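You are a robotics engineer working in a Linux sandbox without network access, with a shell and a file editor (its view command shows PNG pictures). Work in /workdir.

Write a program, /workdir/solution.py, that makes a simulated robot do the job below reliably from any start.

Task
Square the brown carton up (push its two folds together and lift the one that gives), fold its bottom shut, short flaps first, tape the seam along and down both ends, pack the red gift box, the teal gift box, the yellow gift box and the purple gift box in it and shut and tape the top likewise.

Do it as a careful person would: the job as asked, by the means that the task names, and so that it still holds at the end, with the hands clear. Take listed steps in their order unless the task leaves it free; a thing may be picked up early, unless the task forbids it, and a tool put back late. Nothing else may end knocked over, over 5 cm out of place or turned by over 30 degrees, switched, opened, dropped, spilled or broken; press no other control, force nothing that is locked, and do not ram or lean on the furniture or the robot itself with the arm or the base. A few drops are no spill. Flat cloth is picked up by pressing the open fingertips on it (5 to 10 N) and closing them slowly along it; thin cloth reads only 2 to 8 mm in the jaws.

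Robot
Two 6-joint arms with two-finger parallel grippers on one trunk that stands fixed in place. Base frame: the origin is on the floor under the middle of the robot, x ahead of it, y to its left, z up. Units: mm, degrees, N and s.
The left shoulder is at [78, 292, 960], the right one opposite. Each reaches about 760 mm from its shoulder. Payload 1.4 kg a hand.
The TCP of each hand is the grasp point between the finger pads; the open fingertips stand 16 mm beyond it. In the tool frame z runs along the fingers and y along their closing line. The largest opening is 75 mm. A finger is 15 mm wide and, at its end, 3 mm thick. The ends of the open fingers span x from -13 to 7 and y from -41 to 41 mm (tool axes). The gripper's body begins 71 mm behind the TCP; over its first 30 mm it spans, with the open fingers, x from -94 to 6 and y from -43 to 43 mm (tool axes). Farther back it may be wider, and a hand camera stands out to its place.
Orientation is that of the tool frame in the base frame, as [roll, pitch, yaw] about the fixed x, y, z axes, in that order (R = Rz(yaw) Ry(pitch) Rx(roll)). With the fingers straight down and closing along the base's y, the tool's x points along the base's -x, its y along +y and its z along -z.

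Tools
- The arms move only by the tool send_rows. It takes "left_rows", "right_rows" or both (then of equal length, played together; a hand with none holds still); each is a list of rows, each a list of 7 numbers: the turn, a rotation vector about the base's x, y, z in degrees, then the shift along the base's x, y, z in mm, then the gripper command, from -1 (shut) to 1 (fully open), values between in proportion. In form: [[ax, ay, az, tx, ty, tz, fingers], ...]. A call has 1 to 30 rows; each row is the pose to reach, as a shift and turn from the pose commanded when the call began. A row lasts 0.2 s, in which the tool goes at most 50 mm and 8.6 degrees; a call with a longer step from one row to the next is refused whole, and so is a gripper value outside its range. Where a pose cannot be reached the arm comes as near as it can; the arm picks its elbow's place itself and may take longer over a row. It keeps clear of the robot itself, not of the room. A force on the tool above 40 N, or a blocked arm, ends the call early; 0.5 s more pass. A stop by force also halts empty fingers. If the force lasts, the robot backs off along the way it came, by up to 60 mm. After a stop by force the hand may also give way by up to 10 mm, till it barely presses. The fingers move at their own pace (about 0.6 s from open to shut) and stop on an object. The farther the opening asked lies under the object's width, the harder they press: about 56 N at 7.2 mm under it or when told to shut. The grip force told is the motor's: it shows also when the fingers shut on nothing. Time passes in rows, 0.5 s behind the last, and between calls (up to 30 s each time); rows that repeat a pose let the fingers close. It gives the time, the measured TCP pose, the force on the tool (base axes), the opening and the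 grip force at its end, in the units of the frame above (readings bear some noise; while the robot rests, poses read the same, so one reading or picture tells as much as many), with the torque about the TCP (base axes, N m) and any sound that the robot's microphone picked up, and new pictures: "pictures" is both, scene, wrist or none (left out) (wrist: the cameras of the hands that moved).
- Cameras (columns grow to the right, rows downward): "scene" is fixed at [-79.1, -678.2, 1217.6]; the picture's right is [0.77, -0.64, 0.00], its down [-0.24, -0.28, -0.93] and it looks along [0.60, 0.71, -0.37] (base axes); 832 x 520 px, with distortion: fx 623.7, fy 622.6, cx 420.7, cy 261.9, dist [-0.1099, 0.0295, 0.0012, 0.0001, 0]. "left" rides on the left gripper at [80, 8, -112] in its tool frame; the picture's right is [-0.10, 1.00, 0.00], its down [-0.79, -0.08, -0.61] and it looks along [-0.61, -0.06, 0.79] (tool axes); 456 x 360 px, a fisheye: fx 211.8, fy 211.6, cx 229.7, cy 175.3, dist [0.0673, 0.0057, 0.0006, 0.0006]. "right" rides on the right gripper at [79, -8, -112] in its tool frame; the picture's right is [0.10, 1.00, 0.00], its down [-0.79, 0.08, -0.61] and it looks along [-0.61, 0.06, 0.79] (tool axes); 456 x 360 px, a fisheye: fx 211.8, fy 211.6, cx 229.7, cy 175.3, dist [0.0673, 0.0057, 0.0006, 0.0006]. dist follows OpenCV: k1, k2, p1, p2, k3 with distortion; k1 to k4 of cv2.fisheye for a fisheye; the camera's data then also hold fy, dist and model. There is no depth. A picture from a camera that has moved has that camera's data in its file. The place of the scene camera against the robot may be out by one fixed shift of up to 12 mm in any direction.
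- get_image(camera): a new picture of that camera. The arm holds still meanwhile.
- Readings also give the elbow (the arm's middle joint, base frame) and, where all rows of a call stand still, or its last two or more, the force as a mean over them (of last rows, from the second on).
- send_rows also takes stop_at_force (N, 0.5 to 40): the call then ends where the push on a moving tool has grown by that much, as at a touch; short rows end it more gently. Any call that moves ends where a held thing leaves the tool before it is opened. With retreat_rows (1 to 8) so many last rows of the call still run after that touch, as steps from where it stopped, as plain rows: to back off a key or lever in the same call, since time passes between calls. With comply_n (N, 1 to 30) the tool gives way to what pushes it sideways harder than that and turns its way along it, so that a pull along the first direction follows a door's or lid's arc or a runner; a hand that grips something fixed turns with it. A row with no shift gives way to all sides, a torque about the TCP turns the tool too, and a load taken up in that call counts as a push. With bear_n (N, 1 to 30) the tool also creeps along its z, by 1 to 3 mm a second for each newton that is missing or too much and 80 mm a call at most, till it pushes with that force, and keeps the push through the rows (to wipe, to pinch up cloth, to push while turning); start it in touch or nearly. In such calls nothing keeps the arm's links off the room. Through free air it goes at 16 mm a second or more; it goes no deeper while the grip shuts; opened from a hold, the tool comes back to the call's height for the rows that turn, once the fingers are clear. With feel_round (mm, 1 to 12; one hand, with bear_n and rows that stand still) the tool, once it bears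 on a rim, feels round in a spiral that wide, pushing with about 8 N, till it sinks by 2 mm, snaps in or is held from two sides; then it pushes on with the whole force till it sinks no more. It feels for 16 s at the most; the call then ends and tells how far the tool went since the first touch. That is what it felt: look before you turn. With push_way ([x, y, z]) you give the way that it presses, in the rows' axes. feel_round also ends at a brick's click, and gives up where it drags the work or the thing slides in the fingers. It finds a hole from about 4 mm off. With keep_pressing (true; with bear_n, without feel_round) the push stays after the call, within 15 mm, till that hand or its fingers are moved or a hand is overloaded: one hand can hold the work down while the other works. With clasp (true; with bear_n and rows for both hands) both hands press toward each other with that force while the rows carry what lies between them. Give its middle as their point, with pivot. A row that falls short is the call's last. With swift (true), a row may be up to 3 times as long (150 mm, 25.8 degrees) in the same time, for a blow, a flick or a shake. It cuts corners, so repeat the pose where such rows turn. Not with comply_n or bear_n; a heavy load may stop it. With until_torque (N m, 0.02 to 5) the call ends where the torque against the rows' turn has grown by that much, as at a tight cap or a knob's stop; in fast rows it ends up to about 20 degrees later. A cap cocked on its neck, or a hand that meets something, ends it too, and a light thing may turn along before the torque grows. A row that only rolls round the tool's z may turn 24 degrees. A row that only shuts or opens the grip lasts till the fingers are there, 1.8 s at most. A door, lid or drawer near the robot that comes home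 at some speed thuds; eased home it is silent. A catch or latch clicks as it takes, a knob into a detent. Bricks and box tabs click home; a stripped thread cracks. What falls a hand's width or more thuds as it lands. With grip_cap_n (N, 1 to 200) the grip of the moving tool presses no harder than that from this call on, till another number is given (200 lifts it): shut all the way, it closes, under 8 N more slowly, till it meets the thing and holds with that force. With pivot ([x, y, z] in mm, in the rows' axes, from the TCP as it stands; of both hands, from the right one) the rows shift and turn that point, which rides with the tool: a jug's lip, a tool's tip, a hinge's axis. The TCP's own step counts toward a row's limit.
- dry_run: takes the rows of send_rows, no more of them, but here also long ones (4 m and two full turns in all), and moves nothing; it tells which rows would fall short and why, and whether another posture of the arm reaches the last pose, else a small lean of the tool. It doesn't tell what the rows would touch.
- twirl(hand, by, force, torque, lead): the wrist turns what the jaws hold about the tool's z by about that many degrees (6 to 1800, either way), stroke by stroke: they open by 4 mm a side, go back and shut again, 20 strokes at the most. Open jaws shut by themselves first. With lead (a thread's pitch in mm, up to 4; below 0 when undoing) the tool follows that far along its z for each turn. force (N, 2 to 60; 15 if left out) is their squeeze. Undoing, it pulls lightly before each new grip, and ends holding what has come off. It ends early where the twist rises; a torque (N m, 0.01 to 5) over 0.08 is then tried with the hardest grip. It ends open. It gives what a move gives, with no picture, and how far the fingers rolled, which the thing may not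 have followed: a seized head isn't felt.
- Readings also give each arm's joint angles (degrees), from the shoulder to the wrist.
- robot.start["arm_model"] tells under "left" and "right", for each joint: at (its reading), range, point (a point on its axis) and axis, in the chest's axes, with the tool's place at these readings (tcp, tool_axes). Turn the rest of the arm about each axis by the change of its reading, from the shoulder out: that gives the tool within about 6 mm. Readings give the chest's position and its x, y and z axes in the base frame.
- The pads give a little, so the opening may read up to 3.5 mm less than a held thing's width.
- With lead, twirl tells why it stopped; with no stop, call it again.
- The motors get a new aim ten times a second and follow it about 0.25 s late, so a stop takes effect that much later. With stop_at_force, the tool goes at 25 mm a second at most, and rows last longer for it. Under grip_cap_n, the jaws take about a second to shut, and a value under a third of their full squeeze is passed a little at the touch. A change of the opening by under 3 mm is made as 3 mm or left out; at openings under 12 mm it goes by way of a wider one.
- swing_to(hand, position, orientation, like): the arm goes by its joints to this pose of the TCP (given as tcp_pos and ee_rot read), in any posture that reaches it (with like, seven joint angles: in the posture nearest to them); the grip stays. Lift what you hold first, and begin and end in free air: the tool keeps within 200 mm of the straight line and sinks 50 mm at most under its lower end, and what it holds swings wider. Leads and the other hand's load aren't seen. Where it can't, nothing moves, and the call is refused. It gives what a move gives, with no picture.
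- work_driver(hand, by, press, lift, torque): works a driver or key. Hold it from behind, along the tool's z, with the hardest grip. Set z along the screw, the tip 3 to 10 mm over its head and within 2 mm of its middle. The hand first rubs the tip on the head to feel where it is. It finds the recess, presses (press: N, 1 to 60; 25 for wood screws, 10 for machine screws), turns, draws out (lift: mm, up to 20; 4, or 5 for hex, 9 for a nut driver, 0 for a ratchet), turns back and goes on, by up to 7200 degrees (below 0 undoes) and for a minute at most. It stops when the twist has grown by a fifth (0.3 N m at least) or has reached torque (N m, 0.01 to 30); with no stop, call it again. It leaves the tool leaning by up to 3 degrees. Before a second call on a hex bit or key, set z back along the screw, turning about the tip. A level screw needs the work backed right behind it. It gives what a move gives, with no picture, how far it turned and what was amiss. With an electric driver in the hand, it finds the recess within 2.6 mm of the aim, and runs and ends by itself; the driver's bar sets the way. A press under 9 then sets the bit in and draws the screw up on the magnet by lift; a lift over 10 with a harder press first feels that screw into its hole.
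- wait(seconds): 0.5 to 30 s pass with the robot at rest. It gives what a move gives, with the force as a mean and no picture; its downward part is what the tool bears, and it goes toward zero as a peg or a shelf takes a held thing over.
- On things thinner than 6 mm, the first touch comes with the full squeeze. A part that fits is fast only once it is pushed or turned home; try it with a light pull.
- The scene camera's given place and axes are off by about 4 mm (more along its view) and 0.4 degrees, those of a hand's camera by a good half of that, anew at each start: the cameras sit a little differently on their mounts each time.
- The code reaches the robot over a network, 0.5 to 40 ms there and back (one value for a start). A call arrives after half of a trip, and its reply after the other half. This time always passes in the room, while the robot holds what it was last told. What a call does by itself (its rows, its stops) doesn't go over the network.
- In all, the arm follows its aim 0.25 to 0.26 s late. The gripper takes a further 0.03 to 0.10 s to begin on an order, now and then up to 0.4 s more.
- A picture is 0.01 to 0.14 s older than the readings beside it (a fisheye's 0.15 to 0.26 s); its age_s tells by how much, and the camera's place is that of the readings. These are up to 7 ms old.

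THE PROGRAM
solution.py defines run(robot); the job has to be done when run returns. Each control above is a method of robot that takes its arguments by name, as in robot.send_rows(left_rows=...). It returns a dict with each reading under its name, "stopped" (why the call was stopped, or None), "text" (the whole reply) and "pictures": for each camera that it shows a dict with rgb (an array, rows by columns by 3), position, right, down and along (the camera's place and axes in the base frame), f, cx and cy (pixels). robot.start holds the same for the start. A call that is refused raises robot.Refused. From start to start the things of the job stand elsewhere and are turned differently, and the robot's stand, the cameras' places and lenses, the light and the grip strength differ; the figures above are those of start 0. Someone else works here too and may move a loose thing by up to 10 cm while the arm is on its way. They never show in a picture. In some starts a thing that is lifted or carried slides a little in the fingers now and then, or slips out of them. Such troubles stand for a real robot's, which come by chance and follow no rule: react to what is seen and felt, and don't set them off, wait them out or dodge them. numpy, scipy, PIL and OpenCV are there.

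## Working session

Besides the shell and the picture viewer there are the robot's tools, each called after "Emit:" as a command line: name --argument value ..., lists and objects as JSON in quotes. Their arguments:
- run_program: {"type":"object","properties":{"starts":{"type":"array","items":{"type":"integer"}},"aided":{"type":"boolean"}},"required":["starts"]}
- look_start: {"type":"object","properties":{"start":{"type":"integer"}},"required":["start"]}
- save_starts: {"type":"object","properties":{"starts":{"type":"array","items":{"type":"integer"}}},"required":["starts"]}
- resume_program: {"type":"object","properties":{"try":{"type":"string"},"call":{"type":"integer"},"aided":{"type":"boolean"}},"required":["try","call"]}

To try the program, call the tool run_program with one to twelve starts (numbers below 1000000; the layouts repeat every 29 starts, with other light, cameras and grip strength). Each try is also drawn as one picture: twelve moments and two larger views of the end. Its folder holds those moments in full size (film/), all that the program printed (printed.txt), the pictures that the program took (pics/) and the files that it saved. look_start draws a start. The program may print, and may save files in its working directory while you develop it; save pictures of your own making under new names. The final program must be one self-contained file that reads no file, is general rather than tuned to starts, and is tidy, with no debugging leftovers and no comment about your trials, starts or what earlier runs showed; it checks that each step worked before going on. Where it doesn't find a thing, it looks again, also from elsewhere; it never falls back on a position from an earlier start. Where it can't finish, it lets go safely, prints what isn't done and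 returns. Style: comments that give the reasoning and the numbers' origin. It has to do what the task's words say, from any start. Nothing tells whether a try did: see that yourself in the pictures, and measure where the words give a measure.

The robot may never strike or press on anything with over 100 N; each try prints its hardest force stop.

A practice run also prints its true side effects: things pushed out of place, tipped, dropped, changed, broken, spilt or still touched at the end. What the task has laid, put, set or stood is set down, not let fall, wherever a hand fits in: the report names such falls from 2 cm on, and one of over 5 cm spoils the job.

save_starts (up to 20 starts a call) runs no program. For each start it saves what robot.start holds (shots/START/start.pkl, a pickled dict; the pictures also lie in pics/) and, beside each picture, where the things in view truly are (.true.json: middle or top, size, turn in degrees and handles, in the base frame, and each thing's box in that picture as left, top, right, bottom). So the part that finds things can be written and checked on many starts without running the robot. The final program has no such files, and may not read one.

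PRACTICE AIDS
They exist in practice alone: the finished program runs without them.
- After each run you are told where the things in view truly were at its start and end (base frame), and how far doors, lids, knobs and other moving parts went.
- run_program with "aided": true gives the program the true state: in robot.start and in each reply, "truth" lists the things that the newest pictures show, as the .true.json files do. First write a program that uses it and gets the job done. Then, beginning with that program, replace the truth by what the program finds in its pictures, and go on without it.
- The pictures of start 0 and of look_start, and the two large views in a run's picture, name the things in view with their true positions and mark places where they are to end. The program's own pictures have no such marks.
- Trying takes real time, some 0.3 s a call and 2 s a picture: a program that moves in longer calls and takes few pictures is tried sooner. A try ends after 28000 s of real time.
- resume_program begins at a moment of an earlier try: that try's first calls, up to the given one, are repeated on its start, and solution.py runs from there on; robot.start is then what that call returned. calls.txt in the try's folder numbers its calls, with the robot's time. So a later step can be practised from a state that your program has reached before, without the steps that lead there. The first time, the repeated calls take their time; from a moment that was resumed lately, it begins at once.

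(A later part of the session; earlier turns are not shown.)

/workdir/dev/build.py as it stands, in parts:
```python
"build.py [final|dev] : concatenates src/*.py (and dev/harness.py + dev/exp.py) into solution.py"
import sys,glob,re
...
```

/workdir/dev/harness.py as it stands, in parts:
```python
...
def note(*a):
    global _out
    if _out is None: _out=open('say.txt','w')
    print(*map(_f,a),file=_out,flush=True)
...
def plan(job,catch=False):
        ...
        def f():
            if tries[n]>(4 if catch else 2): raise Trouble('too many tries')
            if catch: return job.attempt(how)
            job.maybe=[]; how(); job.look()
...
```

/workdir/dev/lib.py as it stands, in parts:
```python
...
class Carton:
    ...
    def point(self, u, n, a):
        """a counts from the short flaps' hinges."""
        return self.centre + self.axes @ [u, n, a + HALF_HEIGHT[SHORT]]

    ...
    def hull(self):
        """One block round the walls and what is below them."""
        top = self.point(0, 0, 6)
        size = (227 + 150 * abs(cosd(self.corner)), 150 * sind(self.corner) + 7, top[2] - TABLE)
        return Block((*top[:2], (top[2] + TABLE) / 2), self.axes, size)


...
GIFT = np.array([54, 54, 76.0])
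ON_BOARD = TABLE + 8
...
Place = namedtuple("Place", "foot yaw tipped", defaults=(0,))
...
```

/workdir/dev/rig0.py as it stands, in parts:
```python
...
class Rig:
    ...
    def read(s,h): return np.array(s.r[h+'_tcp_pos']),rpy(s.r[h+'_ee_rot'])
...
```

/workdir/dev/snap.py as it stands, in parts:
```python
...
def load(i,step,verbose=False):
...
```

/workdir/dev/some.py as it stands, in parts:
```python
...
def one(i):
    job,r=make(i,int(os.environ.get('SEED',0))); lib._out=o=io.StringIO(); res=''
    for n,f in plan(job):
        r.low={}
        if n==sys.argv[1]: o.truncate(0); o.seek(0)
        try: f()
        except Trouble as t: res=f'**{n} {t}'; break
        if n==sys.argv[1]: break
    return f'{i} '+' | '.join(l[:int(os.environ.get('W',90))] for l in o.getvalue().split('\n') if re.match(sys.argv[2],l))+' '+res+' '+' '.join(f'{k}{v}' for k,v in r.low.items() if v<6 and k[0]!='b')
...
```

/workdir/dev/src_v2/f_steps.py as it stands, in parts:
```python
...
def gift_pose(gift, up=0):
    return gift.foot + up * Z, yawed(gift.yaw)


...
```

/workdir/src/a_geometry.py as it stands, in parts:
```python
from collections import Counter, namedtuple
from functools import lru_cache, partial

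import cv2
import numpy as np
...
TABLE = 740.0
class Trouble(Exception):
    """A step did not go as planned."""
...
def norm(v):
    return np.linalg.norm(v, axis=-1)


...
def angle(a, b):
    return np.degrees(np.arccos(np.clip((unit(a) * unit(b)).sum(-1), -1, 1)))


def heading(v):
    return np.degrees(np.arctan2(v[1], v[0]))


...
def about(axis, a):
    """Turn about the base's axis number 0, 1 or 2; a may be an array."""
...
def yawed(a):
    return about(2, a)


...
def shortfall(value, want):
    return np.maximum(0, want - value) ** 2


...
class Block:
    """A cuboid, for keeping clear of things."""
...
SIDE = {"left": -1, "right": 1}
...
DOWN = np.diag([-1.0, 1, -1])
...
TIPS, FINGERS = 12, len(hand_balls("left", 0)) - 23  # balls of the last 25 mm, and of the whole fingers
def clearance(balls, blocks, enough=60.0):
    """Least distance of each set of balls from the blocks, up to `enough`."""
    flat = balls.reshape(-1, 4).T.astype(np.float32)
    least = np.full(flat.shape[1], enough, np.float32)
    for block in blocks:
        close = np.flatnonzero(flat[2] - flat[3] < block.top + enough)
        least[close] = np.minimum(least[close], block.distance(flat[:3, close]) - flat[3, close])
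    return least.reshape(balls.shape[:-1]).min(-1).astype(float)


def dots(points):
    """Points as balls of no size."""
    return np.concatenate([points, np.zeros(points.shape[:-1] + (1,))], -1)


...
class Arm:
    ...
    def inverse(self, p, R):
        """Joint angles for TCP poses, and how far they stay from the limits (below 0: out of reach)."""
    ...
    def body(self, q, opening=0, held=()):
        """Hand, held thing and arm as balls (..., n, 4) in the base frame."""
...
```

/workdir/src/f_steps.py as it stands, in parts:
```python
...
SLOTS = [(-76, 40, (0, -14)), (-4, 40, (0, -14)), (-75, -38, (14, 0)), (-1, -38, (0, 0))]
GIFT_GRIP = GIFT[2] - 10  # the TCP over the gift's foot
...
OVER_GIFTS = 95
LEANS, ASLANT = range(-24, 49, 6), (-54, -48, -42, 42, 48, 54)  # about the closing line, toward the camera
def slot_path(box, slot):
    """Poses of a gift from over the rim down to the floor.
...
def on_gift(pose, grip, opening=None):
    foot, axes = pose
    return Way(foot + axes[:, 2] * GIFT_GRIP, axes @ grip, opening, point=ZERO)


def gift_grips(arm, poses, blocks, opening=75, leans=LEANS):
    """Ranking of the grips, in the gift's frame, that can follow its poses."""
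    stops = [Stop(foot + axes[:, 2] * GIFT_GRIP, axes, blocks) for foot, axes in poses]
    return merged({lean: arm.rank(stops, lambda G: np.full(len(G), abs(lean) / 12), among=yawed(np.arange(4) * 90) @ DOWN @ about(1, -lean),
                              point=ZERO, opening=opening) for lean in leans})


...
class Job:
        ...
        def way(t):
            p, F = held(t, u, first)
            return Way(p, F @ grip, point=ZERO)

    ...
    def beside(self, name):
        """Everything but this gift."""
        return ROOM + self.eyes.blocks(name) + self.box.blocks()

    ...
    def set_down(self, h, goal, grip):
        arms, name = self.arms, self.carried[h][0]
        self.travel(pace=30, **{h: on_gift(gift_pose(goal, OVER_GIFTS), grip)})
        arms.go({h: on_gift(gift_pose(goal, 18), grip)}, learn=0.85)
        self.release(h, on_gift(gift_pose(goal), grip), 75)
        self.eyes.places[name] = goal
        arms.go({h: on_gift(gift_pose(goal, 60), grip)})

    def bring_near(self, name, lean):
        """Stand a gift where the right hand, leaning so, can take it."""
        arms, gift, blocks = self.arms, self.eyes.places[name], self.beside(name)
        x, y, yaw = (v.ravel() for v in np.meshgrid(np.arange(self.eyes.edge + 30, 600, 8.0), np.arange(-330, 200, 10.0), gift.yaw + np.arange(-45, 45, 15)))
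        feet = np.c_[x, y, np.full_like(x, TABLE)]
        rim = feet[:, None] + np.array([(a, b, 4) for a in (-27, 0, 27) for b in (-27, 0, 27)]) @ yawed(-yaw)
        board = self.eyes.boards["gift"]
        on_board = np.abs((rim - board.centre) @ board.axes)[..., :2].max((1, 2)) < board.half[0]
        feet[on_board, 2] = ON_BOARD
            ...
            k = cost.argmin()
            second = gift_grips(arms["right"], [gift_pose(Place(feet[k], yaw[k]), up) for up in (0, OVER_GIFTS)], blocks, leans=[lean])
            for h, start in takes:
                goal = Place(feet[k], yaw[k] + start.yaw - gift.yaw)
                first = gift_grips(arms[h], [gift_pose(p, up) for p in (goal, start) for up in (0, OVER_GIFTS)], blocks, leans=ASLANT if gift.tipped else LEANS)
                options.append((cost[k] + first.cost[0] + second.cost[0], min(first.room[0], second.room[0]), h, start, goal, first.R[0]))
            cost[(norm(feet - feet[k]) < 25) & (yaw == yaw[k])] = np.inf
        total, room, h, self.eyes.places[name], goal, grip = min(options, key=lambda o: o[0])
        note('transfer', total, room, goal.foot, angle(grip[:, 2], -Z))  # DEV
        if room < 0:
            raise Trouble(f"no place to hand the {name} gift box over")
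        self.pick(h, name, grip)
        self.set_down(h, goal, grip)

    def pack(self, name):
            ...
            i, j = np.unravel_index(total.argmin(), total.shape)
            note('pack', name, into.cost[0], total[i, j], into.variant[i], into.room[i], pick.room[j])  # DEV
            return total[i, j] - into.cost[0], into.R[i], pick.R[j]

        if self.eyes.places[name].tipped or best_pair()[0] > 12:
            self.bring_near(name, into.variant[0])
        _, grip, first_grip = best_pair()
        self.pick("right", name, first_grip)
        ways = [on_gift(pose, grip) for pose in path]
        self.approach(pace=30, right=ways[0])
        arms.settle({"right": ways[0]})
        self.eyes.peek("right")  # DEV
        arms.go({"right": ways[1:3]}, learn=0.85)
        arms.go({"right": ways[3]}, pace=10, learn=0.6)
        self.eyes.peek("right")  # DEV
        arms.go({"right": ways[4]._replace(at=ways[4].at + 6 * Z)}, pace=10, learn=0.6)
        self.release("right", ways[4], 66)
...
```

View /workdir/dev/z.png

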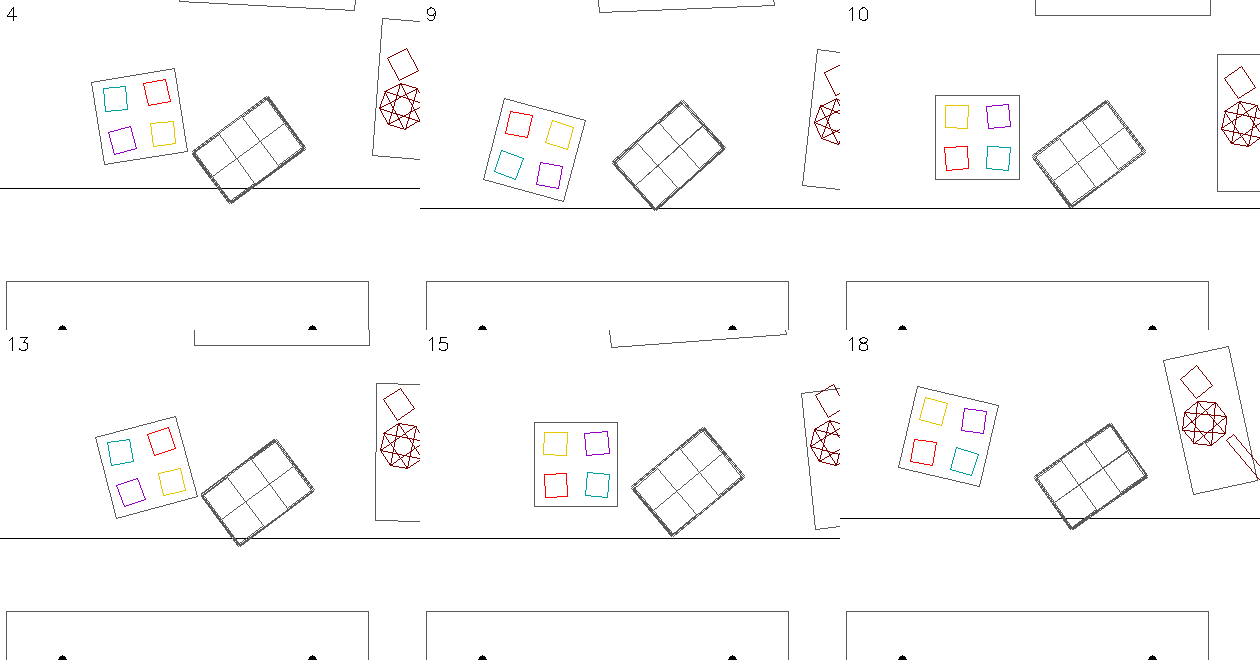

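```bash
cd /workdir; python3 - <<'E'
f='src/f_steps.py'; s=open(f).read()
def rep(a,b,n=1):
    global s
    assert s.count(a)>=1,a
    s=s.replace(a,b) if n==0 else s.replace(a,b,n)
a=s.index('    def bring_near(self'); b=s.index('        ways = [on_gift(pose, grip) for pose in path]')
s=s[:a]+'''    def hand_over(self, name, hands, leans):
        """The best way for one of these hands to stand a gift where the right hand can take it at one of the leans.

        Returns (cost, hand, the gift's place, its new place, grip)."""
        arms, eyes, gift, blocks = self.arms, self.eyes, self.eyes.places[name], self.beside(name)
        x, y = (v.ravel() for v in np.meshgrid(np.arange(eyes.edge + 36, 620, 14.0), np.arange(-380, 220, 14.0)))
        feet, board = np.c_[x, y, np.full_like(x, TABLE)], eyes.boards["gift"]
        on_board = np.abs((feet - board.centre) @ board.axes)[:, :2].max(1) < board.half[0] - 30
        feet[on_board, 2] = ON_BOARD
        room = clearance(dots(feet + 5 * Z)[:, None], [b for b in eyes.blocks(name) if b is not board] + [self.box.hull()])
        feet = feet[(room > 52) & (on_board | (clearance(dots(feet + 5 * Z)[:, None], [board]) > 44))]
        turns = lambda lean: yawed(np.arange(0, 360, 15)) @ DOWN @ about(1, -lean)

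        def costs(h, lean):
            """For each foot and each turn of the hand."""
            (q, low), (_, high) = (arms[h].inverse(feet[:, None] + (GIFT_GRIP + up) * Z, turns(lean)) for up in (0, OVER_GIFTS))
            cost = shortfall(np.minimum(low, high), 14) / 4
            near = cost < 40
            cost[near] += shortfall(clearance(arms[h].body(q[near], 75)[:, TIPS:], blocks), 14) / 4
            return cost + 1000 * ~near

        # The gift is square, so the second hand may take it a quarter turn or more from the first.
        then = np.tile(np.min([costs("right", lean) for lean in leans], 0).reshape(-1, 4, 6).min(1), 4) + norm(feet - gift.foot)[:, None] / 100
        options = [(np.inf,)]
        # A gift on its side is taken aslant by one of its ends, and comes upright as the hand leans the other way.
        for h, end in product(hands, (0, 180) if gift.tipped else (0,)):
            start = gift._replace(yaw=gift.yaw + end)
            grips = gift_grips(arms[h], [gift_pose(start, up) for up in (0, OVER_GIFTS)], blocks, leans=ASLANT if gift.tipped else LEANS[::2])
            for lean, k in zip(*np.unique(grips.variant, return_index=True)):
                if grips.cost[k] < 60:
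                    total = grips.cost[k] + costs(h, lean) + then
                    i, j = np.unravel_index(total.argmin(), total.shape)
                    options.append((total[i, j], h, start, Place(feet[i], heading(turns(lean)[j] @ grips.R[k][0])), grips.R[k]))
        best = min(options, key=lambda o: o[0])
        note('transfer', *best[:2], *[g.foot for g in best[3:4]], *[angle(g[:, 2], -Z) for g in best[4:]])  # DEV
        return best

    def pack(self, name):
        """Only the right hand reaches into the carton. A gift that it can't take as it must hold it there is first stood elsewhere."""
        arms, gift, slot = self.arms, self.eyes.places[name], SLOTS[len(self.filled)]
        path = slot_path(self.box, slot)
        packed = [Block(self.box.point(u, n, -54), self.box.axes, GIFT) for u, n, _ in self.filled.values()]
        into = gift_grips(arms["right"], path, self.beside(name) + packed, 66)
        pick = gift_grips(arms["right"], [gift_pose(gift, up) for up in (0, OVER_GIFTS)], self.beside(name))
        total = into.cost[:, None] - into.cost[0] + pick.cost + 1e6 * (gift.tipped + (into.variant[:, None] != pick.variant))
        i, j = np.unravel_index(total.argmin(), total.shape)
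        note('pack', name, into.cost[0], into.variant[0], total[i, j], into.variant[i], into.room[i], pick.room[j])  # DEV
        if total[i, j] > 12:
            cost, *move = self.hand_over(name, SIDE, into.variant[:1])
            if min(cost, total[i, j]) > 35:  # then the left hand brings it just into the right hand's reach
                cost, *move = min((cost, *move), self.hand_over(name, ["left"], (24, 36, 48)), key=lambda o: o[0])
            if min(cost, total[i, j]) > 90:
                raise Trouble(f"the {name} gift box can't be brought to the carton")
            if cost + 12 < total[i, j]:
                h, self.eyes.places[name], goal, grip = move
                self.pick(h, name, grip)
                return self.set_down(h, goal, grip)
        grip = into.R[i]
        self.pick("right", name, pick.R[j])
'''+s[b:]
open(f,'w').write(s)
f='src/a_geometry.py'; s=open(f).read()
rep("from functools import lru_cache, partial\n","from functools import lru_cache, partial\nfrom itertools import product\n")
rep("    return least.reshape(balls.shape[:-1]).min(-1).astype(float)","    return least.reshape(balls.shape[:-1]).min(-1).astype(float)")
open(f,'w').write(s)
f='dev/harness.py'; s=open(f).read()
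rep("(4 if catch else 2)","(5 if catch else 3)")
open(f,'w').write(s)
E
python3 dev/build.py; cd dev; cat > pk.py <<'E'
from snap import *
import io,re
def one(i):
    job,r=load(i,'pack0'); lib._out=o=io.StringIO(); res=''; t0=time.process_time(); r.low={}
    for n,f in plan(job):
        if n=='top': break
        try: f()
        except Trouble as t: res=f'**{n} {t}'; break
    out=[]
    for l in o.getvalue().split('\n'):
        w=l.replace('[',' ').replace(']',' ').split()
        if l.startswith('pack'): out.append(f'{w[1][0].upper()}'+(f'({float(w[4]):.0f},r{float(w[6]):.0f}/{float(w[7]):.0f})' if float(w[4])<40 else ''))
        if l.startswith('transfer'): out.append(f'>{w[2][0]}{float(w[1]):.0f}@{float(w[3]):.0f},{float(w[4]):.0f}' if len(w)>2 else '>inf')
    return f'{i} cpu{time.process_time()-t0:.0f} '+' '.join(out)+' '+res+' '+' '.join(f'{k}{v}' for k,v in r.low.items() if v<4 and k[0] in 'mgb')
from multiprocessing import Pool
with Pool(2) as p:
    for s in p.imap(one,eval('['+sys.argv[1]+']') if len(sys.argv)>1 else [i for i in range(29) if i!=11]): print(s,flush=True)
E
python3 pk.py
```

```text
0 cpu6 R >l3@362,54 R(1,r8/10) T >l3@334,40 T(0,r5/9) Y >l2@334,26 Y(1,r8/11) P >l3@334,26 P(1,r6/11)  mr2
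1 cpu6 R >l5@334,-16 R(0,r8/13) T >l5@334,-16 T(0,r8/15) Y(12,r6/3) >l2@348,-16 P >l2@348,-16 P(0,r6/11)  ml2 br3
2 cpu7 R >l5@338,40 R(0,r8/11) T >l4@338,54 T(1,r8/9) Y >l2@338,40 Y(0,r8/11) P >l2@338,40 P(0,r6/11)  ml2 mr3
3 cpu6 R >l5@380,68 R(0,r8/12) T >l5@380,68 T(0,r8/12) Y >l3@380,68 Y(0,r8/12) P >l2@380,68 P(0,r6/12)  
4 cpu5 R >l52@434,40 >l22@434,40 R(6,r7/4) T >l41@434,12 >l5@434,40 T(9,r4/4) Y >r10@448,-324 Y(0,r8/19) P >l32@434,12 P(13,r6/4) >r15@434,-324  
5 cpu4 R >l2@338,26 R(0,r8/16) T >l2@338,26 T(0,r8/16) Y >l4@338,26 Y(0,r8/15) P(10,r5/4)  br2
6 cpu6 R >l4@348,82 R(0,r8/11) T >l2@348,82 T(0,r8/11) Y >l2@376,54 Y(0,r8/10) P >l1@348,82 P(0,r6/11)  
7 cpu7 R >l2@328,54 R(0,r8/10) T >l2@342,54 T(0,r8/10) Y >l4@342,40 Y(1,r8/10) P >l5@342,40 P(1,r6/10)  
8 cpu5 R >l5@390,54 R(0,r8/12) T >l4@390,54 T(0,r8/12) Y >l3@390,54 Y(0,r8/10) P >l2@362,82 P(0,r6/11)  
9 cpu6 R >l16@386,-2 R(3,r8/8) T >l28@386,54 T(19,r0/3) >r6@386,-296 T(0,r4/14) Y >l18@386,26 Y(2,r8/14) P >r8@386,-296 P(0,r6/21)  mr3
10 cpu10 R >l61@386,-268 >l0@470,166 R >r8@386,-268 R(0,r8/13) T >r8@386,-268 T(0,r8/14) Y >l179@386,-268 >l3@498,152 Y >r9@386,-296 Y(1,r8/10) P >l11@386,-16 P(0,r6/10)  
12 cpu3 R(0,r8/10) T >l3@412,12 T(0,r6/10) Y(9,r6/6) P >l2@412,26 P(0,r6/10)  br3
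13 cpu4 R >l22@386,40 R(0,r8/11) T >l4@386,40 T(0,r8/11) Y(38,r-2/3) >l4@386,40 Y(0,r8/11) P >r8@386,-296 P(0,r6/12)  
14 cpu5 R >l3@352,26 R(1,r8/10) T >l4@338,40 T(0,r8/10) Y >l6@366,12 Y(1,r8/10) P >l6@352,26 P(1,r6/10)  ml2 mr3
15 cpu8 R >r8@386,-310 R(0,r8/19) T >l4@386,-44 T(0,r6/13) Y >l8@386,-44 Y(2,r8/8) P >r8@386,-324 P(0,r6/12)  
16 cpu5 R >l1@352,26 R(1,r8/11) T >l4@338,40 T(0,r8/10) Y >l2@338,40 Y(1,r8/10) P >l5@366,12 P(1,r6/11)  
17 cpu5 R >l3@366,40 R(0,r8/12) T >l6@366,40 T(0,r6/12) Y >l2@366,54 Y(0,r8/10) P >l5@366,54 P(0,r6/10)  ml3
18 cpu6 R >l18@434,40 R(2,r8/7) T >l18@434,12 T(12,r8/3) Y >l11@448,26 Y(2,r8/7) P >l13@434,40 P(2,r6/7)  ml3 br3
19 cpu6 R >l4@356,54 R(0,r8/11) T >l4@342,68 T(0,r8/11) Y >l2@356,54 Y(0,r8/12) P >l2@314,96 P(0,r6/10)  
20 cpu8 R >l4@342,-16 R(0,r8/13) T >l2@286,124 T(0,r6/11) Y(6,r6/13) P >l1@286,124 P(0,r6/11)  br3
21 cpu6 R >l2@352,40 R(0,r8/16) T >l2@366,40 T(0,r8/15) Y(33,r-2/3) >l1@366,40 Y(0,r8/13) P >l2@338,54 P(0,r6/11)  
22 cpu8 R >l5@366,12 R(1,r8/11) T >l2@338,54 T(1,r-6/19) Y >l4@352,26 Y(1,r8/11) P >l1@338,40 P(1,r6/10)  br-5
23 cpu7 R >l6@334,-30 R(0,r8/19) T >l3@334,-30 T(0,r8/15) Y >l4@334,-30 Y(0,r8/15) P(5,r5/13)  ml2 br2
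24 cpu7 R(39,r-5/9) >l3@370,-16 R(0,r8/12) T >l5@356,12 T(0,r8/10) Y >l1@342,26 Y(0,r8/11) P >l4@356,12 P(1,r6/10)  mr2
25 cpu9 R >l4@386,12 R(5,r8/7) T >l13@428,40 T(1,r6/9) Y >l20@386,-240 Y(2,r8/8) P >l25@386,26 P(20,r5/1) >r5@386,-254 P(0,r6/12)  ml2
26 cpu6 R >l1@338,82 R(0,r8/12) T >l3@366,40 T(5,r7/6) Y >l2@338,82 Y(0,r8/12) P >l2@338,82 P(0,r6/12)  
27 cpu8 R >l5@348,68 R(1,r8/10) T >l3@334,26 T(0,r7/10) Y >l5@362,-2 Y(1,r8/10) P >l2@348,12 P(1,r6/11)  ml3 mr2
28 cpu9 R >l2@328,-2 R(0,r8/10) T >l2@314,12 T(0,r8/14) Y >l2@328,-2 Y(0,r8/10) P(8,r5/6)  br2
```

```bash
cd /workdir; ls src dev; wc -l src/*; cat dev/exp.py
```

```text
dev:
__pycache__
all.py
all.txt
base.py
build.py
cal_13.pkl
cal_20.pkl
calfit.py
calfit2.py
col.py
crop.py
em.py
em2.py
em3.py
em4.py
end.py
exp.py
fake.py
gs.py
gs2.py
gs3.py
gs4.py
gunkin.py
harness.py
job.py
kin.py
lay.py
layouts.pkl
layouts.py
lib.py
m0.png
m1.png
m2.png
map.py
mont.py
obs_065_start18.pkl
obs_065_start20.pkl
obs_066_start4.pkl
ov.py
overlay.py
pk.py
plan.py
prof.py
rig0.py
rig1.py
s.sh
snap
snap.py
some.py
src_v1
src_v2
st
states
t.sh
t1.py
t10.py
t2.py
t3.py
t4.py
t5.py
t6.py
t7.py
t8.py
t9.py
top.py
truecam.py
vw.py
w.py
wide.py
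z.png

src:
a_geometry.py
b_motion.py
c_things.py
d_vision.py
e_eyes.py
f_steps.py
   313 src/a_geometry.py
   273 src/b_motion.py
   139 src/c_things.py
   301 src/d_vision.py
   281 src/e_eyes.py
   965 src/f_steps.py
  2272 total
STOP={'survey':'stand'}
def run(robot):
    job=begin(robot); PEEK[0]=True; SAVE[0]=True; first=None
    try:
        for n,f in plan(job,True):
            first=first or n; note('==',n); f(); keep(job,n)
            if n==STOP.get(first): break
        else: note('DONE')
    except Trouble as t: note('GIVE UP',t); job.eyes.peek('scene','right','left')
```

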